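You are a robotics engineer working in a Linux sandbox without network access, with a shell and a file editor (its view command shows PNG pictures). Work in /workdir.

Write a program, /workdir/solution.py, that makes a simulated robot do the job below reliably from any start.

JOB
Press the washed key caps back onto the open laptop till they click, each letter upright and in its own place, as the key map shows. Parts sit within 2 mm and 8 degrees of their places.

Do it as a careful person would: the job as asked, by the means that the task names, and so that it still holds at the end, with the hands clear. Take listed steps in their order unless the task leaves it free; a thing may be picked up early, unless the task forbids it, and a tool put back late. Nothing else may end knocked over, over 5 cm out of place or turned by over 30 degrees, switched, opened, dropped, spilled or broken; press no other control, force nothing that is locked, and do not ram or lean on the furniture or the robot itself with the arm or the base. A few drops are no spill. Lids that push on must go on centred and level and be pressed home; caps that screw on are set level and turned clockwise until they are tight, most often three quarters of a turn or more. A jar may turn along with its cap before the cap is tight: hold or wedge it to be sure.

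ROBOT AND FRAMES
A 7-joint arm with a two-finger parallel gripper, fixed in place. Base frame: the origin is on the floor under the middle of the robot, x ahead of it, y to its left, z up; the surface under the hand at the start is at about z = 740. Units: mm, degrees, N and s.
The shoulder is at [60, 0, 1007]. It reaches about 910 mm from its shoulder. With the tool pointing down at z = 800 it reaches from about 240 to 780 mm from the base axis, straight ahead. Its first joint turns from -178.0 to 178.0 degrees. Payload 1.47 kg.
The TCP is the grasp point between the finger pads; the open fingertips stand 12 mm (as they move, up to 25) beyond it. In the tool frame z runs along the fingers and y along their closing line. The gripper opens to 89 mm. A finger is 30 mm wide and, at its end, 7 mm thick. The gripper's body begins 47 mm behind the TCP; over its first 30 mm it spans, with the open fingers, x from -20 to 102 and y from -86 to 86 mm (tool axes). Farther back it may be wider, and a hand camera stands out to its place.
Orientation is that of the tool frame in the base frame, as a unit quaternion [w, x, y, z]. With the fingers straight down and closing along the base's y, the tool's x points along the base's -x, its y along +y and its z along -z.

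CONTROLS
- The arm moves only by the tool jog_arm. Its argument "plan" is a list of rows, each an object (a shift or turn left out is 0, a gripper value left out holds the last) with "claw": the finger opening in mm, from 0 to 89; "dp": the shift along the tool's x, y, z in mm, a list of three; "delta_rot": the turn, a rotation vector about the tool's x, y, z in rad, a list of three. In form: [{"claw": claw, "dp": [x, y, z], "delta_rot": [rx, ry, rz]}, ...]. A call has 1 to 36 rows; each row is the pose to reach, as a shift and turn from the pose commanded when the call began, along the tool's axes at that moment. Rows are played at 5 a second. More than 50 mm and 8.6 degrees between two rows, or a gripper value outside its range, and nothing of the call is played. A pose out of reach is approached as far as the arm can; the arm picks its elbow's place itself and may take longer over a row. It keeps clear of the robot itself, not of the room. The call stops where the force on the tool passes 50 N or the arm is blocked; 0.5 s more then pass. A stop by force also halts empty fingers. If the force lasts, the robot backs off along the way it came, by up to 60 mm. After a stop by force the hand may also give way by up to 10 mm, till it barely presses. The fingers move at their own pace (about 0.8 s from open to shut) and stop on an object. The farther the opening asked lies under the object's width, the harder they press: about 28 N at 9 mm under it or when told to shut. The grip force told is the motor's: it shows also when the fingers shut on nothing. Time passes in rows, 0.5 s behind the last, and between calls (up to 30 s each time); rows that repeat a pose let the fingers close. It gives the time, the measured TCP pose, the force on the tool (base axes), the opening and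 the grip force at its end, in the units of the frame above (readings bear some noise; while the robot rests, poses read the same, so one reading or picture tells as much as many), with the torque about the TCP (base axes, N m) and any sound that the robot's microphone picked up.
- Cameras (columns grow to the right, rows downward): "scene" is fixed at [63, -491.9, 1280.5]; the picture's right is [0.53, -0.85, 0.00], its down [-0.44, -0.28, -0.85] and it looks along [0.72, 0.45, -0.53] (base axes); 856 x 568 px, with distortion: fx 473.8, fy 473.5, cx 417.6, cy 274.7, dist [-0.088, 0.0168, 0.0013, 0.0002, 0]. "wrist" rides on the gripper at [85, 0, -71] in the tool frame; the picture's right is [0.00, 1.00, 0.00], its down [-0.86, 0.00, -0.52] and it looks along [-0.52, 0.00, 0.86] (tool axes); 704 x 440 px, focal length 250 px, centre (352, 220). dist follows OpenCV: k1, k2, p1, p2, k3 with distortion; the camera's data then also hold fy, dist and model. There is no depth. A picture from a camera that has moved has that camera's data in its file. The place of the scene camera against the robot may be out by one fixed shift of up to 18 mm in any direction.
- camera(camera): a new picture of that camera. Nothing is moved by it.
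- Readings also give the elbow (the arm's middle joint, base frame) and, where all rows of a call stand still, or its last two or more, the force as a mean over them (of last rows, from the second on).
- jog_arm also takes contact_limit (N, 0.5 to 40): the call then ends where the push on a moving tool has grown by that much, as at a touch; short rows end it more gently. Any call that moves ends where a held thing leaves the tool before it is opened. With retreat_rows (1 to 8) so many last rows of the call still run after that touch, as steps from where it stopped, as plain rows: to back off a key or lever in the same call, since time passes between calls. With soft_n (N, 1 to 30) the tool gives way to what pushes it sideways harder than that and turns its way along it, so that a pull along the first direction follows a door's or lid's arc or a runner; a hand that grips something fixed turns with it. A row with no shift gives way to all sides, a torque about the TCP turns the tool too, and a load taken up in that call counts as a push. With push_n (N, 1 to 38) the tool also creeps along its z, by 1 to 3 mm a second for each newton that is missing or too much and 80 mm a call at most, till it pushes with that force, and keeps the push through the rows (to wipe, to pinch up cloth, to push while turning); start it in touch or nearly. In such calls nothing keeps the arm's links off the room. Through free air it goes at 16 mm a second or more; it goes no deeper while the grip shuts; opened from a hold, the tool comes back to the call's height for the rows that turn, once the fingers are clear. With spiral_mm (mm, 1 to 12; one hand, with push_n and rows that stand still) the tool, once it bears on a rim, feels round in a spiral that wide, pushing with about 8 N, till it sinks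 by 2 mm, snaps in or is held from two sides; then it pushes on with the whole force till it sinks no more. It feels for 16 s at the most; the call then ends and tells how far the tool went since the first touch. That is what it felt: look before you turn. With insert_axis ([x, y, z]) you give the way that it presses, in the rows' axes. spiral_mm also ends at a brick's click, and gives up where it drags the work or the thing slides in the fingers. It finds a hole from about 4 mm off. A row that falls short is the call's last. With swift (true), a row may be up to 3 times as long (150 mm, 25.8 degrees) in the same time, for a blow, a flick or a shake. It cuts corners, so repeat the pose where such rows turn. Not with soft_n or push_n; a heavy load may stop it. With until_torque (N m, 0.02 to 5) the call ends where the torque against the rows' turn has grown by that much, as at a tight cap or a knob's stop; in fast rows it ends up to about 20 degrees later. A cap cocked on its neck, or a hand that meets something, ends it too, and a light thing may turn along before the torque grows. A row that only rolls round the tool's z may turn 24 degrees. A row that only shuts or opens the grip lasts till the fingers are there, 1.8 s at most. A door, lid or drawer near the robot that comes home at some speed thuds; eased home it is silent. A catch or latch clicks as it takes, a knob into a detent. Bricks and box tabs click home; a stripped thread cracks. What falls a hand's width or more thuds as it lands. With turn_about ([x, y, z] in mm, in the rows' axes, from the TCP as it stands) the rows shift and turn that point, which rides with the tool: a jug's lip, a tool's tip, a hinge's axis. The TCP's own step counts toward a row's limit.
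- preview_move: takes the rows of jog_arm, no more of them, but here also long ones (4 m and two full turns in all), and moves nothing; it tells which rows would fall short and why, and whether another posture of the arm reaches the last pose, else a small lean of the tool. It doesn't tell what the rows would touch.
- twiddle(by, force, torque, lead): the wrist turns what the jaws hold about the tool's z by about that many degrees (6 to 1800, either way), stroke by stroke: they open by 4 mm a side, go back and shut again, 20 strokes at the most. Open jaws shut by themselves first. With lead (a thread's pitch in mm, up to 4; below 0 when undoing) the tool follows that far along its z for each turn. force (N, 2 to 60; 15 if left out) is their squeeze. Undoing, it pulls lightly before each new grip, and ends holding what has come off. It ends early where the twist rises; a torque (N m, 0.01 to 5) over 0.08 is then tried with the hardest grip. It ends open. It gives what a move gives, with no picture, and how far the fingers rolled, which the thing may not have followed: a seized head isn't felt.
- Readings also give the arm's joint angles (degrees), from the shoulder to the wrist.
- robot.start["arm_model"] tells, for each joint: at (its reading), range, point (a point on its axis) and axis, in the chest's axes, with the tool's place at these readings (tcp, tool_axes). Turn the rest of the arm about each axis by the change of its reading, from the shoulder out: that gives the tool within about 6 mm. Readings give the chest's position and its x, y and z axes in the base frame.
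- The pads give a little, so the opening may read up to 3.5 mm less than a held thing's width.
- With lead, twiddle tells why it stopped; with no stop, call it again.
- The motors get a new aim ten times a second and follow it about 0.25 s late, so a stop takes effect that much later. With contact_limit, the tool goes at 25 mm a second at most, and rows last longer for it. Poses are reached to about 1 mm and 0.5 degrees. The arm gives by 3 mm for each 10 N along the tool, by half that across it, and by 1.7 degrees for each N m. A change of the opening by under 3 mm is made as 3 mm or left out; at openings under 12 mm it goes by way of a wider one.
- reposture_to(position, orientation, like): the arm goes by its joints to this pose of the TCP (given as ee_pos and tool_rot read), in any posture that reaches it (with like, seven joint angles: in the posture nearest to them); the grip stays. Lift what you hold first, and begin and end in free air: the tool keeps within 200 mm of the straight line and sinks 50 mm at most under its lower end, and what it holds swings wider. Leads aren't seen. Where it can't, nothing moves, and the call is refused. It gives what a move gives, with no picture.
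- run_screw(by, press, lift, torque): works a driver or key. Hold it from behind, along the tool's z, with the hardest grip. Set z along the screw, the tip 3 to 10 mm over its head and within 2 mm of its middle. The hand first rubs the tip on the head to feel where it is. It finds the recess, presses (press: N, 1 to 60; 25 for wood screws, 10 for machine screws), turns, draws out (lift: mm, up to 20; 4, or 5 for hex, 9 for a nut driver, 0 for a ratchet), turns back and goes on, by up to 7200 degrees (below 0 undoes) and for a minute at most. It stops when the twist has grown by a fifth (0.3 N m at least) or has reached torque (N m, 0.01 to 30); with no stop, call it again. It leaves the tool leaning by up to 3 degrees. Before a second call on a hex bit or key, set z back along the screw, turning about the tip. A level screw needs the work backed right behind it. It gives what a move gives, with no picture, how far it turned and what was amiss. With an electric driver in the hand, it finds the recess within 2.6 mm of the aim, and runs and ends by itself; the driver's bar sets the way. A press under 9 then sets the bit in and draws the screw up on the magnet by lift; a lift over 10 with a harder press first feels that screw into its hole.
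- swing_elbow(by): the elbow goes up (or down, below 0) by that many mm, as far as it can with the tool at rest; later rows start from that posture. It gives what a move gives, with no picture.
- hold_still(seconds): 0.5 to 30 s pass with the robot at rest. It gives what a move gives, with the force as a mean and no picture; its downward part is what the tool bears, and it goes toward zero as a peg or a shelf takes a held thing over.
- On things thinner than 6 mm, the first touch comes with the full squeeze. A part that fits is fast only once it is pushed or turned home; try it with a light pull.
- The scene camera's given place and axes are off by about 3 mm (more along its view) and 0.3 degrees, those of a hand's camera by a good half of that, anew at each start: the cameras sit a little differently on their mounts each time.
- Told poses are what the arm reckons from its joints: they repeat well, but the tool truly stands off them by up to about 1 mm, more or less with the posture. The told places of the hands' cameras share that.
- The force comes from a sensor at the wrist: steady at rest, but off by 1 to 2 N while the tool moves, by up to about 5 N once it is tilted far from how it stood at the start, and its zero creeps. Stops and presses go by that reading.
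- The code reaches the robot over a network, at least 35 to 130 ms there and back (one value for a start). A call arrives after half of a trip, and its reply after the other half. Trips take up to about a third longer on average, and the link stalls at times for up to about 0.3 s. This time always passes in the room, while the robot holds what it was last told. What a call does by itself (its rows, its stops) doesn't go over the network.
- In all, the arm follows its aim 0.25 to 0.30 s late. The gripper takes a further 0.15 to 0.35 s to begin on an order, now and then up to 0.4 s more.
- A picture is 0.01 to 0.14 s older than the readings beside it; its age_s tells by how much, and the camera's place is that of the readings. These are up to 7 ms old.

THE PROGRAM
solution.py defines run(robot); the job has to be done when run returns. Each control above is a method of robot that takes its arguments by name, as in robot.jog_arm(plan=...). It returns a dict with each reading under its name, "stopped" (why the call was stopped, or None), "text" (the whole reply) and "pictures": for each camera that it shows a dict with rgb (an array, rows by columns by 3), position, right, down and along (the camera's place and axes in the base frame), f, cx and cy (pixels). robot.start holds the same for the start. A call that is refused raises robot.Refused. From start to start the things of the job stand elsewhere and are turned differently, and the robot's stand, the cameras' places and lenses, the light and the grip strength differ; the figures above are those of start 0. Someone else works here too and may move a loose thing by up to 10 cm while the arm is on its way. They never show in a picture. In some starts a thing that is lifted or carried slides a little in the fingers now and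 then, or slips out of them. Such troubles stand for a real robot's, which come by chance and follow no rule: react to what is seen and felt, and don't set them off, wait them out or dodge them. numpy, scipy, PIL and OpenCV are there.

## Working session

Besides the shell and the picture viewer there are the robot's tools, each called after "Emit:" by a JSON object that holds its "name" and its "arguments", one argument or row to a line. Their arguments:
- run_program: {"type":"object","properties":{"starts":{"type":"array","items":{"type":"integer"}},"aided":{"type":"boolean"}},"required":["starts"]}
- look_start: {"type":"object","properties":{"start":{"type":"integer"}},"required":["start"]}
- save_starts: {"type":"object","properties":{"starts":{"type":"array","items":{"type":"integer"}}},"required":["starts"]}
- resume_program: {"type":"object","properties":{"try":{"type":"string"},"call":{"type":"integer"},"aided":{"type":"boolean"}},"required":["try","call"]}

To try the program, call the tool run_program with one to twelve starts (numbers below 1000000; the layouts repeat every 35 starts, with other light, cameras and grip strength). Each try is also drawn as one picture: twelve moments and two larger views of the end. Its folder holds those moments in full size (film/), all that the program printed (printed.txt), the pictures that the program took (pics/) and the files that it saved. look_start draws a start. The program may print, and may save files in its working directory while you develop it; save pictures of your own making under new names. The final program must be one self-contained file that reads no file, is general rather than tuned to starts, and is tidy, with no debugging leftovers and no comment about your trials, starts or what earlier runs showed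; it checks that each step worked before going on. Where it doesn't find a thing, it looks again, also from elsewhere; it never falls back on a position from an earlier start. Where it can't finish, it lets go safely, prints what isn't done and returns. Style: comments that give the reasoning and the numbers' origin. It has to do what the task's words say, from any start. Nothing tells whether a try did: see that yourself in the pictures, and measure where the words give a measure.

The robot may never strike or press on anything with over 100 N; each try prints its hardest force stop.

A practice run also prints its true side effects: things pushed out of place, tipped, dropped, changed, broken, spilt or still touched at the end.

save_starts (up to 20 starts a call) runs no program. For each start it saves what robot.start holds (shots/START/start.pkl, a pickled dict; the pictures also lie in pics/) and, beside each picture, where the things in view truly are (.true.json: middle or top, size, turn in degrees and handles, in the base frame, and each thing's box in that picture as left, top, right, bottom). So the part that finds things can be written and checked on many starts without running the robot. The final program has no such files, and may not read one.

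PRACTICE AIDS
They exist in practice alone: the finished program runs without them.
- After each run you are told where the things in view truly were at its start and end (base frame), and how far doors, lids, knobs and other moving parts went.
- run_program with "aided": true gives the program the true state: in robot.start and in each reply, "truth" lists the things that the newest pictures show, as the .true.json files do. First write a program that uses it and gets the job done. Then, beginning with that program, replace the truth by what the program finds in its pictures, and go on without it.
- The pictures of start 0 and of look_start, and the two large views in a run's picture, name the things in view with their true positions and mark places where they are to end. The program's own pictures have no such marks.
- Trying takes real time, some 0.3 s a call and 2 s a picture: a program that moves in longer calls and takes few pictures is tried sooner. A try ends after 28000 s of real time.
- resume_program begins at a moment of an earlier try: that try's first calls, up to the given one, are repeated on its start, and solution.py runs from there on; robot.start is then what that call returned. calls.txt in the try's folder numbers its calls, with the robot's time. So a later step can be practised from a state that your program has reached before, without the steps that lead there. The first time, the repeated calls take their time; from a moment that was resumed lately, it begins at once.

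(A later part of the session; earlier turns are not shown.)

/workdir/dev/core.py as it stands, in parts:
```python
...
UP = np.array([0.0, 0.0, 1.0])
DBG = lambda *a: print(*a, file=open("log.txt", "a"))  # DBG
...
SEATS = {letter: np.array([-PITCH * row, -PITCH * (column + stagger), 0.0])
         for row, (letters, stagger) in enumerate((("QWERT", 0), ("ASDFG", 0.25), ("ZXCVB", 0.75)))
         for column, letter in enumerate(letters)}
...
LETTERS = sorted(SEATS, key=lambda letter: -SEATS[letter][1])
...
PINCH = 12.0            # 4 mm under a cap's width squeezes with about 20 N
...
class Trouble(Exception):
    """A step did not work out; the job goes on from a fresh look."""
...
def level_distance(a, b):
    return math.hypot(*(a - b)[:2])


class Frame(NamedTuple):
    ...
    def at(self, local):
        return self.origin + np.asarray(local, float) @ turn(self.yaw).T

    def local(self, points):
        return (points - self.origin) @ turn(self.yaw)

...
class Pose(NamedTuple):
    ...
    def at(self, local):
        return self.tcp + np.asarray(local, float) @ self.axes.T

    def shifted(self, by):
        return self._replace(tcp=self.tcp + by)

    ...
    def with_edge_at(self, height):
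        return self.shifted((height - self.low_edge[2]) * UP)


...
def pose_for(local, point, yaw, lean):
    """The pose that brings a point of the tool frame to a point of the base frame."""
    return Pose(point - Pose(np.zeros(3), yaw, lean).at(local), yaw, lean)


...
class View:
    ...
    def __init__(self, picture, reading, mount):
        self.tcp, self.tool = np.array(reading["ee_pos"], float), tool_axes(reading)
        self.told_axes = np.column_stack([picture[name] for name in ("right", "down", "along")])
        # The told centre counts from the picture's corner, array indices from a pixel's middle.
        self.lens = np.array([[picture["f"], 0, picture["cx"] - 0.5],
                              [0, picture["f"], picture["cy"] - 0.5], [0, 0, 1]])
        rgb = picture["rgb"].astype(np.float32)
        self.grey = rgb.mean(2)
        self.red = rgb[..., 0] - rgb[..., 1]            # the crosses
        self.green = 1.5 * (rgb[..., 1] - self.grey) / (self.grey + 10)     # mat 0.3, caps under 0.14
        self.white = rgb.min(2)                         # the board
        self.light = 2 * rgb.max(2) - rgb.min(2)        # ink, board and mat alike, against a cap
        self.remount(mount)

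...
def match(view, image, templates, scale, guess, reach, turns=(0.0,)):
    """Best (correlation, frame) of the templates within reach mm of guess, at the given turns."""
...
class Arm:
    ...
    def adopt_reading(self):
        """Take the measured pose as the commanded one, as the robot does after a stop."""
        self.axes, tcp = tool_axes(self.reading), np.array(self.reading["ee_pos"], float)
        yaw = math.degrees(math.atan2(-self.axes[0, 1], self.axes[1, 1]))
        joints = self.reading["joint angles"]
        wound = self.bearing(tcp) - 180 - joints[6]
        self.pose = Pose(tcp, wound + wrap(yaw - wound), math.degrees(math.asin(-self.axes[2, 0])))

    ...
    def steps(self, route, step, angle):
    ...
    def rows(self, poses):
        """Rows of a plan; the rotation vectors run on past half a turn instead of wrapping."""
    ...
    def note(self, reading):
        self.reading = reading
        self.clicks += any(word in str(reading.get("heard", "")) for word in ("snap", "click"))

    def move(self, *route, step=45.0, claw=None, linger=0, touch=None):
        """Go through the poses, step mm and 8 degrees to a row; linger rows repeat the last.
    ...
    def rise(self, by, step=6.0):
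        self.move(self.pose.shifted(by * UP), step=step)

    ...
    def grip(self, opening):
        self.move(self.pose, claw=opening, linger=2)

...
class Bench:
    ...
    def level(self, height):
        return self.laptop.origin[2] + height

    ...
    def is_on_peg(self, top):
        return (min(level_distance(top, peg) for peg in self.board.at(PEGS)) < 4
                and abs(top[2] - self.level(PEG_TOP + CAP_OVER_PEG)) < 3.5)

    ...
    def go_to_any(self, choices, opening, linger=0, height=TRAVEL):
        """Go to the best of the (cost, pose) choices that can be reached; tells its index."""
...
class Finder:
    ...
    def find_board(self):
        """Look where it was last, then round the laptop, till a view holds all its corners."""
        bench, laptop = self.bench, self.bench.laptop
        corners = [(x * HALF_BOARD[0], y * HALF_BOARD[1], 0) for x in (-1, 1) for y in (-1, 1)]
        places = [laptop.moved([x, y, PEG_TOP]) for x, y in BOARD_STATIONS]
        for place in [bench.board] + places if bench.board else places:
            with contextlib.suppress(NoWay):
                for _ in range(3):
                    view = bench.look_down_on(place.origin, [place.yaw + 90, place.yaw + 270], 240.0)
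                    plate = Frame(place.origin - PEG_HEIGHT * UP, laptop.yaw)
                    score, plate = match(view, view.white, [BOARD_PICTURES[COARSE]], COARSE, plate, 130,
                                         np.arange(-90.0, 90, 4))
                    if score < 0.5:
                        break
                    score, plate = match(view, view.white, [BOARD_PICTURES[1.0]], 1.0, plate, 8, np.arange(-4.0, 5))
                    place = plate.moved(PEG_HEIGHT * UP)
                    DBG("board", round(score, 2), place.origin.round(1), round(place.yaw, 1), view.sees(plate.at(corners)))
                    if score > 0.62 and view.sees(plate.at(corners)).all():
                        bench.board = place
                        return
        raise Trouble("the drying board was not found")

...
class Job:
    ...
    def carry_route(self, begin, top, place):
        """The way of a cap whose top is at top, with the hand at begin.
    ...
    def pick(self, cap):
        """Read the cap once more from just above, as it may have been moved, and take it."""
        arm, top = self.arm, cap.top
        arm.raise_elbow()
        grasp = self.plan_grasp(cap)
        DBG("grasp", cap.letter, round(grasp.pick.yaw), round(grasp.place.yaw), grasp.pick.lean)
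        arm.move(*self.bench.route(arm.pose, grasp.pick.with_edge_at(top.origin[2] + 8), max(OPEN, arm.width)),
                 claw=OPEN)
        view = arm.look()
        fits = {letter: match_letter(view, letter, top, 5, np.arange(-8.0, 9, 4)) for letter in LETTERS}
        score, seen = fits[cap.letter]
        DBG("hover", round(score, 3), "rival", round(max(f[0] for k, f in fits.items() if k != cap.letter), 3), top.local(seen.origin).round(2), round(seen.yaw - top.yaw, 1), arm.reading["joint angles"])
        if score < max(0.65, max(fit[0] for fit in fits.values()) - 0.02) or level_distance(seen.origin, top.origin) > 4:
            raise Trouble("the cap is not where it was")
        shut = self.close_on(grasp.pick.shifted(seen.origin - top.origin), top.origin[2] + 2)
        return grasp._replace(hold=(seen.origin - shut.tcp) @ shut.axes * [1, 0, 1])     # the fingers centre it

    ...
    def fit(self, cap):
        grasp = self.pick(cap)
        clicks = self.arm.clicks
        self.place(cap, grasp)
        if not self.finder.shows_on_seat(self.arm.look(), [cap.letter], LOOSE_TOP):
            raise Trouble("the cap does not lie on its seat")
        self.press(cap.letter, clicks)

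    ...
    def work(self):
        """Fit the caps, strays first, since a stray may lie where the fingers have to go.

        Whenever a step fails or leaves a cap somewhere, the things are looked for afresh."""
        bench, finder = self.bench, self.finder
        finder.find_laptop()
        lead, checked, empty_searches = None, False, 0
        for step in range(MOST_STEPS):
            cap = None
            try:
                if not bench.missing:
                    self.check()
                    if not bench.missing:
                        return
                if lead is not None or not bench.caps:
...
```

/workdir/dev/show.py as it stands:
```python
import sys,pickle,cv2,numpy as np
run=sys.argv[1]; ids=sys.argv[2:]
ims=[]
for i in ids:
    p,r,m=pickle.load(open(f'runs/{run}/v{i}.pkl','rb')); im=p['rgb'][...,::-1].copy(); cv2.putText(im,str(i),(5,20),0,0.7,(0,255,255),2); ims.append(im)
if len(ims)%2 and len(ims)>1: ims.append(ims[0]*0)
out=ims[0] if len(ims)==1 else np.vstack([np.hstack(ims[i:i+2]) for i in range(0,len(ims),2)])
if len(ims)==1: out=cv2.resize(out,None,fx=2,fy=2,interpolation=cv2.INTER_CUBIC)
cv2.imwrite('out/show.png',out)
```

```bash
cd /workdir; python3 - <<'E'
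s=open('dev/core.py').read()
s=s.replace('''        self.white = rgb.min(2)                         # the board
''','''        # The board, with the caps on it painted out: they are under 27 px wide in its views.
        self.white = cv2.morphologyEx(rgb.min(2), cv2.MORPH_CLOSE, np.ones((27, 27)))
''')
s=s.replace("if score > 0.62 and view.sees","if score > 0.85 and view.sees")
s=s.replace('''                    if score < 0.5:
                        break''','''                    if score < 0.55:
                        break''')
s=s.replace("max(fit[0] for fit in fits.values()) - 0.02)","max(fit[0] for fit in fits.values()) - 0.05)")
s=s.replace("lead, checked, empty_searches = None, False, 0","lead, empty_searches = None, 0")
open('dev/core.py','w').write(s)
E
cat > dev/inject.py <<'E'


# ---- dev only: drop caps on purpose to exercise the recovery
MOST_STEPS = 120
_place = Job.place
def _truth(job):
    shot = job.arm.robot.camera(camera="wrist")
    return shot.get("truth") or []
def place(self, cap, grasp):
    arm, bench = self.arm, self.bench
    if not hasattr(self, "rng"):
        self.rng = np.random.default_rng(int(abs(arm.robot.start["pictures"]["wrist"]["rgb"].sum())) + SEED)
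        self.victims = set(self.rng.choice(LETTERS, COUNT, replace=False))
    rng = self.rng
    if cap.letter not in self.victims:
        return _place(self, cap, grasp)
    self.victims.discard(cap.letter)
    kind = rng.choice(KINDS)
    route = self.carry_route(arm.pose, cap.top.origin, grasp.place)
    if kind in ("route", "late"):
        poses = arm.steps(route, 25.0, 8.0)
        k = int(rng.integers(1, len(poses) - 1)) if kind == "route" else int(rng.integers(max(1, len(poses) - 8), len(poses)))
        k = max(0, k - 3)
        poses = (poses + poses[-1:] * 4)[:k + 6]
        if len(poses) > 30:
            arm.move(*poses[:20]); poses = poses[20:]; k -= 20
        plan = [row | ({"claw": 24.0} if i >= k else {}) for i, row in enumerate(arm.rows(poses))]
        arm.note(arm.robot.jog_arm(plan=plan)); arm.adopt_reading()
    else:
        if kind == "board":
            spot = bench.board.at([rng.uniform(-90, 90), rng.uniform(-55, 55), 0])
        elif kind == "gap":
            spot = bench.laptop.at([rng.uniform(-80, 20), rng.uniform(35, 85), 0])
        else:
            seat = SEATS[cap.letter]
            spot = bench.laptop.at([seat[0] + rng.uniform(-3, 3), rng.uniform(seat[1] - 3, 40), 0])
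        spot[2] = bench.level(rng.uniform(14, 30))
        lean = arm.pose.lean + rng.choice(LEANS)
        try:
            bench.go_to_any([(rng.uniform(0, 300) + 20 * abs(l - lean), pose_for(grasp.hold, spot, arm.pose.yaw + by, l).with_edge_at(spot[2])) for by in range(0, 360, 20) for l in (lean, (lean + arm.pose.lean) / 2, arm.pose.lean)], PINCH)
        except NoWay:
            pass
        arm.grip(30.0)
    DBG("INJECT", cap.letter, kind, bench.laptop.local(arm.pose.low_edge).round(), round(arm.pose.lean))
    lead = arm.pose
    arm.rise(60, step=20.0); arm.grip(89.0)
    for t in _truth(self):
        if "cap" in t["name"]:
            c = np.array(t["centre"]); l = bench.laptop.local(c)
            if t["tilt"] > 1 or not (bench.is_on_peg(c + 3 * UP) or (abs(l[2] + 1.3) < 0.6 and any(level_distance(c, bench.seat(k).origin) < 2 for k in bench.done))):
                DBG("   LANDED", l.round(), "board", bench.board.local(c).round(), "tilt", t["tilt"], "yaw", t["yaw"])
    arm.move(lead.shifted(15 * UP))
    raise Trouble("injected drop")
Job.place = place
E
cat > dev/mk.sh <<'E'
#!/bin/bash
# mk.sh SEED COUNT KINDS LEANS
(cat dev/core.py; cat dev/inject.py; echo "SEED, COUNT, KINDS, LEANS = $1, $2, '$3'.split(), $4") > solution.py
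E
chmod +x dev/mk.sh; dev/mk.sh 0 5 "route route late" "[0]"
```

```text
(no output)
```

Emit:
{"name": "run_program", "arguments": {
  "starts": [31,32,33,34,0,7],
  "aided": true
}}

```text
start 31: the program ran to its end; ended at 1772 s after 1330 calls; force stops 0; side effects: none; picture: runs/020_start31/film.png
truly, at the start (base frame, mm): key cap middle [612.0, 201.0, 757.0], turned -88.0 degrees; key cap middle [573.0, 162.0, 757.0], turned -88.0 degrees; key cap middle [613.0, 163.0, 757.0], turned -88.0 degrees; key cap middle [694.0, 127.0, 757.0], turned 2.0 degrees; key cap middle [693.0, 165.0, 757.0], turned -88.0 degrees; key cap middle [732.0, 204.0, 757.0], turned -88.0 degrees; key cap middle [692.0, 203.0, 757.0], turned -88.0 degrees; key cap middle [614.0, 125.0, 757.0], turned -88.0 degrees; key cap middle [653.0, 164.0, 757.0], turned 2.0 degrees; key cap middle [652.0, 202.0, 757.0], turned -88.0 degrees; key cap middle [574.0, 124.0, 757.0], turned -88.0 degrees; key cap middle [733.0, 166.0, 757.0], turned -178.0 degrees; key cap middle [572.0, 200.0, 757.0], turned 2.0 degrees; key cap middle [654.0, 126.0, 757.0], turned -178.0 degrees; key cap middle [734.0, 128.0, 757.0], turned -88.0 degrees; white drying board middle [653.0, 164.0, 749.0], turned -88.0 degrees
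truly, at the end (base frame, mm): key cap middle [632.0, -25.0, 760.0], turned -87.0 degrees; key cap middle [632.0, -44.0, 760.0], turned -90.0 degrees; key cap middle [632.0, -63.0, 760.0], turned -90.0 degrees; key cap middle [632.0, -82.0, 760.0], turned -91.0 degrees; key cap middle [632.0, -101.0, 760.0], turned -89.0 degrees; key cap middle [613.0, -30.0, 760.0], turned -89.0 degrees; key cap middle [613.0, -49.0, 760.0], turned -90.0 degrees; key cap middle [613.0, -68.0, 760.0], turned -89.0 degrees; key cap middle [613.0, -87.0, 760.0], turned -90.0 degrees; key cap middle [613.0, -106.0, 760.0], turned -90.0 degrees; key cap middle [594.0, -40.0, 760.0], turned -90.0 degrees; key cap middle [594.0, -59.0, 760.0], turned -91.0 degrees; key cap middle [594.0, -78.0, 760.0], turned -90.0 degrees; key cap middle [594.0, -97.0, 760.0], turned -91.0 degrees; key cap middle [594.0, -116.0, 760.0], turned -89.0 degrees; open laptop middle [651.0, -125.0, 814.0], turned -90.0 degrees
Cap Q: injected drop.
Cap X: injected drop.
Cap E: injected drop.
Cap E: the fingers have no room beside the cap.
Cap D: injected drop.
Cap V: injected drop.
All caps have clicked into their places.

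start 32: the program ran to its end; ended at 1108 s after 837 calls; force stops 0; side effects: none; picture: runs/020_start32/film.png
truly, at the start (base frame, mm): key cap middle [518.0, 164.0, 757.0], turned -88.0 degrees; key cap middle [480.0, 125.0, 757.0], turned -88.0 degrees; key cap middle [520.0, 126.0, 757.0], turned -88.0 degrees; key cap middle [601.0, 91.0, 757.0], turned 2.0 degrees; key cap middle [599.0, 129.0, 757.0], turned -88.0 degrees; key cap middle [638.0, 168.0, 757.0], turned -88.0 degrees; key cap middle [598.0, 167.0, 757.0], turned -88.0 degrees; key cap middle [521.0, 88.0, 757.0], turned -88.0 degrees; key cap middle [560.0, 128.0, 757.0], turned 2.0 degrees; key cap middle [558.0, 166.0, 757.0], turned -88.0 degrees; key cap middle [481.0, 87.0, 757.0], turned -88.0 degrees; key cap middle [639.0, 130.0, 757.0], turned -178.0 degrees; key cap middle [478.0, 163.0, 757.0], turned 2.0 degrees; key cap middle [561.0, 90.0, 757.0], turned -178.0 degrees; key cap middle [641.0, 92.0, 757.0], turned -88.0 degrees; kit tray middle [555.0, 360.0, 757.0], turned -90.0 degrees
truly, at the end (base frame, mm): key cap middle [582.0, -75.0, 760.0], turned -88.0 degrees; key cap middle [582.0, -94.0, 760.0], turned -89.0 degrees; key cap middle [582.0, -113.0, 760.0], turned -89.0 degrees; key cap middle [582.0, -132.0, 760.0], turned -89.0 degrees; key cap middle [582.0, -151.0, 760.0], turned -91.0 degrees; key cap middle [563.0, -80.0, 760.0], turned -90.0 degrees; key cap middle [563.0, -99.0, 760.0], turned -88.0 degrees; key cap middle [563.0, -118.0, 760.0], turned -91.0 degrees; key cap middle [563.0, -137.0, 760.0], turned -91.0 degrees; key cap middle [563.0, -156.0, 760.0], turned -90.0 degrees; key cap middle [544.0, -90.0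, 760.0], turned -91.0 degrees; key cap middle [544.0, -109.0, 760.0], turned -89.0 degrees; key cap middle [544.0, -128.0, 760.0], turned -88.0 degrees; key cap middle [544.0, -147.0, 760.0], turned -90.0 degrees; key cap middle [544.0, -166.0, 760.0], turned -91.0 degrees; open laptop middle [601.0, -175.0, 814.0], turned -90.0 degrees
Cap Q: injected drop.
Cap F: injected drop.
Cap V: injected drop.
Cap T: injected drop.
Cap B: injected drop.
All caps have clicked into their places.

start 33: the program ran to its end; ended at 1698 s after 1390 calls; force stops 0; side effects: none; picture: runs/020_start33/film.png
truly, at the start (base frame, mm): key cap middle [596.0, 119.0, 757.0], turned -103.0 degrees; key cap middle [549.0, 91.0, 757.0], turned -103.0 degrees; key cap middle [588.0, 82.0, 757.0], turned -103.0 degrees; key cap middle [658.0, 28.0, 757.0], turned -13.0 degrees; key cap middle [666.0, 65.0, 757.0], turned -103.0 degrees; key cap middle [714.0, 93.0, 757.0], turned -103.0 degrees; key cap middle [675.0, 102.0, 757.0], turned -103.0 degrees; key cap middle [580.0, 45.0, 757.0], turned -103.0 degrees; key cap middle [627.0, 73.0, 757.0], turned -13.0 degrees; key cap middle [636.0, 111.0, 757.0], turned -103.0 degrees; key cap middle [541.0, 54.0, 757.0], turned -103.0 degrees; key cap middle [705.0, 56.0, 757.0], turned 167.0 degrees; key cap middle [557.0, 128.0, 757.0], turned -13.0 degrees; key cap middle [619.0, 36.0, 757.0], turned 167.0 degrees; key cap middle [697.0, 19.0, 757.0], turned -103.0 degrees; white drying board middle [627.0, 73.0, 749.0], turned -103.0 degrees
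truly, at the end (base frame, mm): key cap middle [632.0, -125.0, 760.0], turned -92.0 degrees; key cap middle [632.0, -144.0, 760.0], turned -89.0 degrees; key cap middle [632.0, -163.0, 760.0], turned -92.0 degrees; key cap middle [632.0, -182.0, 760.0], turned -88.0 degrees; key cap middle [632.0, -201.0, 760.0], turned -92.0 degrees; key cap middle [613.0, -130.0, 760.0], turned -91.0 degrees; key cap middle [613.0, -149.0, 760.0], turned -92.0 degrees; key cap middle [613.0, -168.0, 760.0], turned -92.0 degrees; key cap middle [613.0, -187.0, 760.0], turned -90.0 degrees; key cap middle [613.0, -206.0, 760.0], turned -89.0 degrees; key cap middle [594.0, -140.0, 760.0], turned -90.0 degrees; key cap middle [594.0, -159.0, 760.0], turned -89.0 degrees; key cap middle [594.0, -178.0, 760.0], turned -89.0 degrees; key cap middle [594.0, -197.0, 760.0], turned -89.0 degrees; key cap middle [594.0, -216.0, 760.0], turned -90.0 degrees; open laptop middle [651.0, -225.0, 814.0], turned -90.0 degrees
Cap Z: injected drop.
Cap S: injected drop.
Cap S: the fingers met something beside the cap.
Cap X: injected drop.
Cap E: injected drop.
Cap D: injected drop.
Cap without a legend: no cap is there after all.
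Cap without a legend: the fingers have no room beside the cap.
Cap E: the cap is not where it was.
Cap E: the cap is not where it was.
Cap E: the cap is not where it was.
Cap E: the cap is not where it was.
Cap E: the cap is not where it was.
Cap E: the cap is not where it was.
Cap E: the cap is not where it was.
All caps have clicked into their places.

start 34: the program ran to its end; ended at 2059 s after 1627 calls; force stops 0; side effects: none; picture: runs/020_start34/film.png
truly, at the start (base frame, mm): key cap middle [637.0, 135.0, 757.0], turned -96.0 degrees; key cap middle [594.0, 101.0, 757.0], turned -96.0 degrees; key cap middle [634.0, 97.0, 757.0], turned -96.0 degrees; key cap middle [709.0, 51.0, 757.0], turned -6.0 degrees; key cap middle [713.0, 89.0, 757.0], turned -96.0 degrees; key cap middle [757.0, 123.0, 757.0], turned -96.0 degrees; key cap middle [717.0, 127.0, 757.0], turned -96.0 degrees; key cap middle [630.0, 59.0, 757.0], turned -96.0 degrees; key cap middle [673.0, 93.0, 757.0], turned -6.0 degrees; key cap middle [677.0, 131.0, 757.0], turned -96.0 degrees; key cap middle [590.0, 63.0, 757.0], turned -96.0 degrees; key cap middle [753.0, 85.0, 757.0], turned 174.0 degrees; key cap middle [598.0, 138.0, 757.0], turned -6.0 degrees; key cap middle [670.0, 55.0, 757.0], turned 174.0 degrees; key cap middle [749.0, 47.0, 757.0], turned -96.0 degrees
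truly, at the end (base frame, mm): key cap middle [632.0, -75.0, 760.0], turned -90.0 degrees; key cap middle [632.0, -94.0, 760.0], turned -89.0 degrees; key cap middle [632.0, -113.0, 760.0], turned -91.0 degrees; key cap middle [632.0, -132.0, 760.0], turned -92.0 degrees; key cap middle [632.0, -151.0, 760.0], turned -91.0 degrees; key cap middle [613.0, -80.0, 760.0], turned -91.0 degrees; key cap middle [612.0, -98.0, 764.0], turned 94.0 degrees; key cap middle [613.0, -118.0, 760.0], turned -90.0 degrees; key cap middle [613.0, -137.0, 760.0], turned -90.0 degrees; key cap middle [613.0, -156.0, 760.0], turned -90.0 degrees; key cap middle [594.0, -90.0, 760.0], turned -90.0 degrees; key cap middle [594.0, -109.0, 760.0], turned -88.0 degrees; key cap middle [594.0, -147.0, 760.0], turned -91.0 degrees; key cap middle [598.0, -133.0, 766.0], turned 72.0 degrees; white drying board middle [673.0, 92.0, 749.0], turned -96.0 degrees; kit tray middle [605.0, 360.0, 757.0], turned -90.0 degrees
Cap A: injected drop.
Cap Z: injected drop.
Cap S: injected drop.
Cap X: injected drop.
Cap B: injected drop.
Cap X: the cap does not lie on its seat.
Cap X: the fingers met something beside the cap.
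Not done: S, B not fitted.

start 0: the program ran to its end; ended at 5586 s after 4942 calls; force stops 0; side effects: none; picture: runs/020_start0/film.png
truly, at the start (base frame, mm): key cap middle [506.0, 37.0, 757.0], turned -77.0 degrees; key cap middle [475.0, -9.0, 757.0], turned -77.0 degrees; key cap middle [514.0, 0.0, 757.0], turned -77.0 degrees; key cap middle [601.0, -18.0, 757.0], turned 13.0 degrees; key cap middle [592.0, 19.0, 757.0], turned -77.0 degrees; key cap middle [622.0, 65.0, 757.0], turned -77.0 degrees; key cap middle [583.0, 56.0, 757.0], turned -77.0 degrees; key cap middle [523.0, -37.0, 757.0], turned -77.0 degrees; key cap middle [553.0, 10.0, 757.0], turned 13.0 degrees; key cap middle [544.0, 47.0, 757.0], turned -77.0 degrees; key cap middle [484.0, -46.0, 757.0], turned -77.0 degrees; key cap middle [631.0, 28.0, 757.0], turned -167.0 degrees; key cap middle [467.0, 28.0, 757.0], turned 13.0 degrees; key cap middle [562.0, -27.0, 757.0], turned -167.0 degrees; key cap middle [640.0, -9.0, 757.0], turned -77.0 degrees; kit tray middle [605.0, 260.0, 757.0], turned -90.0 degrees
truly, at the end (base frame, mm): key cap middle [632.0, -175.0, 760.0], turned -89.0 degrees; key cap middle [632.0, -194.0, 760.0], turned -91.0 degrees; key cap middle [632.0, -213.0, 760.0], turned -89.0 degrees; key cap middle [632.0, -232.0, 760.0], turned -90.0 degrees; key cap middle [632.0, -251.0, 760.0], turned -90.0 degrees; key cap middle [613.0, -180.0, 760.0], turned -91.0 degrees; key cap middle [613.0, -199.0, 760.0], turned -89.0 degrees; key cap middle [535.0, -77.0, 743.0], turned 136.0 degrees; key cap middle [613.0, -237.0, 760.0], turned -92.0 degrees; key cap middle [613.0, -256.0, 760.0], turned -90.0 degrees; key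 cap middle [547.0, -92.0, 743.0], turned 44.0 degrees; key cap middle [594.0, -209.0, 760.0], turned -89.0 degrees; key cap middle [594.0, -228.0, 760.0], turned -92.0 degrees; key cap middle [594.0, -247.0, 760.0], turned -90.0 degrees; key cap middle [594.0, -266.0, 760.0], turned -93.0 degrees; white drying board middle [553.0, 10.0, 749.0], turned -77.0 degrees
Cap Q: injected drop.
Cap Q: the fingers have no room beside the cap.
Cap A: stopped in row 14: the held thing left the tool.
Cap Z: injected drop.
Cap without a legend: injected drop.
Cap W: injected drop.
Cap W: the fingers met something beside the cap.
Cap F: stopped in row 14: the held thing left the tool.
Cap V: injected drop.
Cap V: stopped in row 4: the held thing left the tool.
Cap T: stopped in row 12: the held thing left the tool.
Cap W: the fingers met something beside the cap.
Cap W: the fingers met something beside the cap.
Cap W: the fingers met something beside the cap.
Cap W: the fingers met something beside the cap.
Cap W: the fingers met something beside the cap.
Cap W: the fingers met something beside the cap.
Cap without a legend: no cap is there after all.
Cap W: the fingers met something beside the cap.
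Cap W: the fingers met something beside the cap.
Cap W: the fingers met something beside the cap.
Cap W: the fingers met something beside the cap.
Cap without a legend: no cap is there after all.
Cap W: the fingers met something beside the cap.
Cap without a legend: no cap is there after all.
Cap W: the fingers met something beside the cap.
Cap without a legend: no cap is there after all.
Cap W: the fingers met something beside the cap.
Cap W: the fingers met something beside the cap.
Cap without a legend: no cap is there after all.
Cap W: the fingers met something beside the cap.
Not done: Z, D not fitted.

start 7: the program ran to its end; ended at 1536 s after 1156 calls; force stops 0; side effects: none; picture: runs/020_start7/film.png
truly, at the start (base frame, mm): key cap middle [679.0, 35.0, 757.0], turned -92.0 degrees; key cap middle [638.0, -2.0, 757.0], turned -92.0 degrees; key cap middle [678.0, -3.0, 757.0], turned -92.0 degrees; key cap middle [756.0, -44.0, 757.0], turned -2.0 degrees; key cap middle [758.0, -6.0, 757.0], turned -92.0 degrees; key cap middle [799.0, 30.0, 757.0], turned -92.0 degrees; key cap middle [759.0, 32.0, 757.0], turned -92.0 degrees; key cap middle [676.0, -41.0, 757.0], turned -92.0 degrees; key cap middle [718.0, -5.0, 757.0], turned -2.0 degrees; key cap middle [719.0, 33.0, 757.0], turned -92.0 degrees; key cap middle [636.0, -40.0, 757.0], turned -92.0 degrees; key cap middle [797.0, -8.0, 757.0], turned 178.0 degrees; key cap middle [639.0, 36.0, 757.0], turned -2.0 degrees; key cap middle [716.0, -43.0, 757.0], turned 178.0 degrees; key cap middle [796.0, -45.0, 757.0], turned -92.0 degrees
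truly, at the end (base frame, mm): key cap middle [632.0, -175.0, 760.0], turned -90.0 degrees; key cap middle [632.0, -194.0, 760.0], turned -89.0 degrees; key cap middle [632.0, -213.0, 760.0], turned -90.0 degrees; key cap middle [632.0, -232.0, 760.0], turned -91.0 degrees; key cap middle [632.0, -251.0, 760.0], turned -90.0 degrees; key cap middle [613.0, -180.0, 760.0], turned -92.0 degrees; key cap middle [613.0, -199.0, 760.0], turned -89.0 degrees; key cap middle [613.0, -218.0, 760.0], turned -90.0 degrees; key cap middle [613.0, -237.0, 760.0], turned -89.0 degrees; key cap middle [613.0, -256.0, 760.0], turned -89.0 degrees; key cap middle [594.0, -190.0, 760.0], turned -90.0 degrees; key cap middle [594.0, -209.0, 760.0], turned -90.0 degrees; key cap middle [594.0, -228.0, 760.0], turned -90.0 degrees; key cap middle [594.0, -247.0, 760.0], turned -92.0 degrees; key cap middle [594.0, -266.0, 760.0], turned -91.0 degrees; open laptop middle [651.0, -275.0, 814.0], turned -90.0 degrees
Cap Q: injected drop.
Cap S: injected drop.
Cap X: injected drop.
Cap E: injected drop.
Cap C: stopped in row 4: the held thing left the tool.
Cap without a legend: the fingers have no room beside the cap.
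Cap V: injected drop.
Cap without a legend: the fingers have no room beside the cap.
Cap without a legend: no posture reaches the place.
Cap without a legend: no posture reaches the place.
All caps have clicked into their places.
```

```bash
cd /workdir; cat > dev/brief.sh <<'E'
#!/bin/bash
python3 - $1 ${2:-150} <<'P'
import sys,re
last=''; look=0; pend=None
for l in open(f'runs/{sys.argv[1]}/log.txt'):
    l=l.rstrip().replace('np.float64','').replace('  ',' ').replace('  ',' ')
    if l.startswith('look'): look=l.split()[1]; continue
    if re.match(r' ?(read|blank|shift|fit |marks|follow|board 0\.9|keyboard|touch e|seen|Frame|grasp|set (False|True)|press 9.0 1|CAPS \[\] )',l): continue
    if re.match(r'(hover|held|seated .) (0\.[89])',l) : continue
    if re.match(r'grip 16\.[2-5]',l): continue
    if re.match(r'ADVANCE [A-Z] 0\.9\d? .* 76[01]\.\d?(e\+02)? ?\]',l) or re.match(r'ADVANCE [A-Z].*7\.60\de\+02',l): continue
    print(look,l[:int(sys.argv[2])])
P
E
dev/brief.sh 020_start0 | head -120
```

```text
10 INJECT Q route [-63. 77. 10.] 0
10  LANDED [-98. 198. -13.] board [-15. 17. -9.] tilt 0 yaw -101.0
10 TROUBLE injected drop
18 CAPS [('Q', 0.98, [534.0, 23.0, 753.0])] 15 15
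20 ADVANCE Q 0.98 [533.8 23. 753. ] 347 [16. 16.]
20 TROUBLE the fingers have no room beside the cap
28 CAPS [('Q', 0.98, [534.0, 23.0, 754.0])] 15 15
29 TROUBLE stopped in row 14: the held thing left the tool
37 CAPS [('A', 0.97, [621.0, -97.0, 747.0]), ('Q', 0.98, [534.0, 23.0, 753.0])] 15 15
39 ADVANCE A 0.96 [621.4 -97.6 746.4] 80 [16. 16.]
39 GRAB -57 askew 0 lean 0.0 hold [ 0. 0. 22.8] opening 28 edge [-10.5 77.7 -19.9]
39 set down True [-109.4 9.7 -6.8]
47 CAPS [('A', 0.98, [522.0, -165.0, 761.0]), ('Q', 0.98, [534.0, 23.0, 753.0])] 15 15
53 INJECT Z route [-38. -13. 10.] 0
53  LANDED [-98. 198. -13.] board [-15. 17. -9.] tilt 0 yaw -101.0
53  LANDED [-90. 83. -19.] board [-34. -97. -15.] tilt 180 yaw 48.0
53 TROUBLE injected drop
61 CAPS [('Q', 0.98, [534.0, 23.0, 753.0]), ('', 0.35, [595.0, -12.0, 752.0]), ('', 0.44, [526.0, -26.0, 752.0])] 15 14
69 INJECT D late [-47. 40. 10.] 0
69  LANDED [-98. 198. -13.] board [-15. 17. -9.] tilt 0 yaw -101.0
69  LANDED [-97. 98. -19.] board [-37. -80. -15.] tilt 180 yaw 136.0
69  LANDED [-89. 82. -19.] board [-33. -98. -15.] tilt 180 yaw 42.0
69 TROUBLE injected drop
101 CAPS [('Q', 0.98, [534.0, 23.0, 753.0])] 11 13
102 INJECT W route [ -0. -19. 11.] 0
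102  LANDED [-98. 198. -13.] board [-15. 17. -9.] tilt 0 yaw -101.0
102  LANDED [-71. 61. -19.] board [ -21. -122. -15.] tilt 0 yaw -82.0
102  LANDED [-97. 98. -19.] board [-37. -80. -15.] tilt 180 yaw 136.0
102  LANDED [-89. 82. -19.] board [-33. -98. -15.] tilt 180 yaw 42.0
102 TROUBLE injected drop
134 CAPS [('Q', 0.98, [534.0, 23.0, 753.0]), ('W', 0.97, [561.0, -113.0, 747.0])] 11 13
136 ADVANCE W 0.95 [ 560.6 -113.2 747. ] 7 [16. 16.]
136 GRAB -51 askew 0 lean 0.0 hold [12. -0. 22.2] opening 28 edge [-72.8 73.9 -19.9]
136 met 4.603562782420795
136 TROUBLE the fingers met something beside the cap
168 CAPS [('Q', 0.98, [534.0, 23.0, 753.0]), ('W', 0.97, [561.0, -113.0, 747.0])] 11 13
177 press 9.0 0 [ 0.42 -0.21 1.86] [-0.7, 0.4, 2.4] None
177 press 16.0 1 [ 0.72 -0.41 0.66] [0.0, 0.4, 1.6] snap
181 TROUBLE stopped in row 14: the held thing left the tool
213 CAPS [('Q', 0.98, [534.0, 23.0, 753.0]), ('W', 0.97, [561.0, -113.0, 747.0]), ('F', 0.97, [594.0, -108.0, 745.0])] 7 9
215 ADVANCE F 0.95 [ 593. -108.6 748. ] 89 [16. 16.]
215 GRAB -56 askew 0 lean 0.0 hold [ 3. -0. 21.2] opening 28 edge [-38.9 69.7 -19.9]
215 set down True [-109.8 13.4 -6.6]
247 CAPS [('Q', 0.98, [534.0, 23.0, 753.0]), ('W', 0.97, [561.0, -113.0, 747.0]), ('F', 0.98, [522.0, -166.0, 761.0])] 7 9
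250 grip 16.8 16.2 [0.8 0.2 0.1] [1.0, 0.2, -0.3]
253 INJECT V late [-38. -87. 10.] 0
253  LANDED [-98. 198. -13.] board [-15. 17. -9.] tilt 0 yaw -101.0
253  LANDED [-71. 61. -19.] board [ -20. -122. -15.] tilt 0 yaw -82.0
253  LANDED [-97. 98. -19.] board [-37. -80. -15.] tilt 180 yaw 136.0
253  LANDED [-89. 82. -19.] board [-33. -98. -15.] tilt 180 yaw 42.0
253  LANDED [-42. -12. 3.] board [ -8. -200. 7.] tilt 10 yaw -118.0
253 TROUBLE injected drop
285 CAPS [('Q', 0.98, [534.0, 23.0, 752.0]), ('W', 0.97, [560.0, -113.0, 748.0]), ('V', 0.97, [590.0, -186.0, 769.0])] 6 8
287 ADVANCE V 0.96 [ 590.5 -187. 767.5] 333 [16. 16.]
287 GRAB -57 askew 0 lean 0.0 hold [ 0. 0. 24.3] opening 28 edge [-41.3 -11.7 2.7]
287 grip 16.8 16.3 [-0.2 0.3 0.8] [-0.1, 0.2, 2.4]
287 TROUBLE stopped in row 4: the held thing left the tool
319 CAPS [('Q', 0.98, [534.0, 23.0, 753.0]), ('W', 0.98, [561.0, -113.0, 747.0]), ('V', 0.98, [518.0, -164.0, 761.0])] 6 8
322 grip 16.8 16.4 [-0.4 -0.2 0.2] [0.7, 0.5, -0.5]
325 TROUBLE stopped in row 12: the held thing left the tool
357 CAPS [('W', 0.97, [561.0, -113.0, 747.0]), ('Q', 0.98, [534.0, 23.0, 753.0]), ('', 0.47, [609.0, -104.0, 747.0])] 5 7
359 ADVANCE 0.49 [ 609.1 -103.5 747. ] 90 [17.7 17.7]
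359 GRAB -57 askew 0 lean 0.0 hold [ 0. 0. 22.2] opening 30 edge [-22.8 71.8 -19.9]
359 set down True [-109.8 10.3 -6.2]
391 CAPS [('Q', 0.98, [534.0, 23.0, 753.0]), ('W', 0.97, [561.0, -113.0, 747.0]), ('', 0.49, [522.0, -165.0, 761.0])] 5 7
393 ADVANCE 0.49 [ 522.1 -164.8 760.9] 90 [15.8 15.8]
393 TURN [522. -36. 758.] -257 [3.0, 8.0]
393 GRAB -57 askew 0 lean 0.0 hold [ 0. 0. 22.2] opening 28 edge [-109.8 10.4 -6. ]
393 set down True [-108.8 138.8 -2.8]
393 set down True [-107.3 126.9 -7.3]
393 set down True [-106.8 127. -15.1]
425 CAPS [('Q', 0.98, [534.0, 23.0, 753.0]), ('W', 0.97, [561.0, -113.0, 747.0])] 5 7
436 ADVANCE Q 0.98 [534. 23.1 752. ] 350 [16. 16.]
436 GRAB 34 askew 15 lean -45.0 hold [-11.6 0. 25.3] opening 24 edge [-98.3 201.3 -14.4]
436 set down True [-109.5 13.4 -6.2]
468 CAPS [('W', 0.97, [561.0, -114.0, 748.0]), ('Q', 0.98, [523.0, -167.0, 761.0])] 2 4
475 ADVANCE W 0.96 [ 560.6 -113.2 746.3] 7 [16. 16.]
475 GRAB -44 askew 6 lean 0.0 hold [12. -0. 22.9] opening 30 edge [-74.1 73.7 -19.9]
475 met 4.603562782420795
475 TROUBLE the fingers met something beside the cap
507 CAPS [('W', 0.97, [561.0, -113.0, 747.0])] 1 3
509 ADVANCE W 0.96 [ 560.7 -113.1 746. ] 7 [16. 16.]
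509 GRAB -47 askew 0 lean 0.0 hold [12. 0. 23.2] opening 28 edge [-72.7 74. -19.9]
509 met 4.8035627824208404
509 TROUBLE the fingers met something beside the cap
541 CAPS [('W', 0.97, [561.0, -113.0, 747.0])] 1 3
543 ADVANCE W 0.95 [ 560.9 -113.3 746.1] 8 [16. 16.]
543 GRAB -36 askew -8 lean 0.0 hold [ 9. -0. 23.1] opening 30 edge [-71. 71. -19.9]
543 met 4.8035627824208404
543 TROUBLE the fingers met something beside the cap
575 CAPS [('W', 0.97, [561.0, -113.0, 747.0])] 1 3
577 ADVANCE W 0.95 [ 560.7 -113.1 746. ] 7 [16. 16.]
577 GRAB -38 askew 0 lean 0.0 hold [12. -0. 23.2] opening 20 edge [-72.6 74. -19.9]
577 met 5.003562782420886
577 TROUBLE the fingers met something beside the cap
609 CAPS [('W', 0.97, [561.0, -113.0, 747.0])] 1 3
611 ADVANCE W 0.95 [ 560.7 -113.2 746.7] 9 [16. 16.]
611 GRAB -37 askew 0 lean 0.0 hold [12. -0. 22.5] opening 20 edge [-73.1 73.9 -19.9]
611 met 5.103562782420795
611 TROUBLE the fingers met something beside the cap
643 CAPS [('W', 0.97, [561.0, -113.0, 748.0])] 1 3
645 ADVANCE W 0.95 [ 560.5 -113.3 746.2] 8 [16. 16.]
645 GRAB -33 askew -8 lean 0.0 hold [12. 0. 23.] opening 22 edge [-71.4 73.9 -19.9]
645 met 4.903562782420863
645 TROUBLE the fingers met something beside the cap
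677 CAPS [('', 0.41, [633.0, -131.0, 761.0]), ('W', 0.97, [561.0, -113.0, 747.0])] 2 3
679 TROUBLE no cap is there after all
711 CAPS [('W', 0.97, [561.0, -113.0, 747.0])] 1 3
713 ADVANCE W 0.95 [ 560.7 -113.1 746.6] 8 [16. 16.]
713 GRAB -35 askew -15 lean 0.0 hold [12. 0. 22.6] opening 32 edge [-69.8 74. -19.9]
713 met 4.603562782420795
713 TROUBLE the fingers met something beside the cap
745 CAPS [('W', 0.97, [560.0, -113.0, 747.0])] 1 3
747 ADVANCE W 0.95 [ 560.7 -113.2 745.8] 7 [16. 16.]
747 GRAB -33 askew -7 lean 0.0 hold [-12. -0. 23.4] opening 30 edge [-71.3 74. -19.9]
747 met 4.503562782420886
747 TROUBLE the fingers met something beside the cap
779 CAPS [('W', 0.96, [561.0, -114.0, 747.0])] 1 3
781 ADVANCE W 0.95 [ 560.6 -113.4 745.8] 8 [16. 16.]
781 GRAB -23 askew 0 lean 0.0 hold [ 9. -0. 23.4] opening 28 edge [-72.6 70.8 -19.9]Exception ignored on flushing sys.stdout:
BrokenPipeError: [Errno 32] Broken pipe
```

```bash
cd /workdir; sed -n '/^look 54 /,/^look 64 /p' runs/020_start0/log.txt | grep -v -E "read [A-Z] 0.9[3-9].*True" | cut -c1-140; python3 dev/show.py 020_start0 56 57 58 59 60 61
```

```text
look 54 331
marks 15
fit [-0.003, 0.11, -0.001, 0.035, 0.111, 0.001, -0.304, -0.001, -0.0, -0.0]
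marks 15
fit [0.0, -0.005, -0.001, 0.001, 0.113, 0.001, -0.308, -0.001, -0.0, -0.0]
follow [-0.13  0.28 -0.  ] 0.05
look 55 335
board 0.99 [553.    9.9 758.5] 13.3 [ True  True  True  True]
look 56 339
look 57 342
  read Z 0.89 0.91 0.05 [18.8 -9.1  1.5] False
  read Z 0.853 0.859 0.01 [19.2  9.7  1.7] False
  read S 0.878 0.937 0.0 [ 19.6 -66.1   1.4] False
  read S 0.936 0.868 0.02 [ 19.6 -66.    1.7] False
  read S 0.927 0.834 0.08 [ 19.2 -84.7   1.4] False
  read Z 0.864 0.852 0.02 [18.9  9.8  2. ] False
  read Z 0.911 0.89 0.1 [18.7 -9.   1.4] False
  read S 0.877 0.831 0.01 [ 18.7 -27.4   1.7] False
look 58 350
look 59 352
  blank [-35.9 162.9  -9.1] [26.  12.5] 52 0.11 -1.4 0.5 0.4
  blank [-37.3 163.2  -9.1] [20.3 11.5] 56 0.11 -1.4 0.33 0.35
look 60 359
look 61 361
  blank [-105.4  148.1   -9.1] [13.1 20.7] 61 0.34 0.3 0.48 0.4
  blank [-106.2  148.9   -9.1] [12.2 20.5] 71 0.34 0.3 0.39 0.44
CAPS [('Q', 0.98, [534.0, 23.0, 753.0]), ('', 0.35, [595.0, -12.0, 752.0]), ('', 0.44, [526.0, -26.0, 752.0])] 15 14
look 62 367
look 63 370
ADVANCE R 0.99 [600.4 -18.2 760.5] 103 [16. 16.]
grasp R -257 -360 0.0
look 64 376
```

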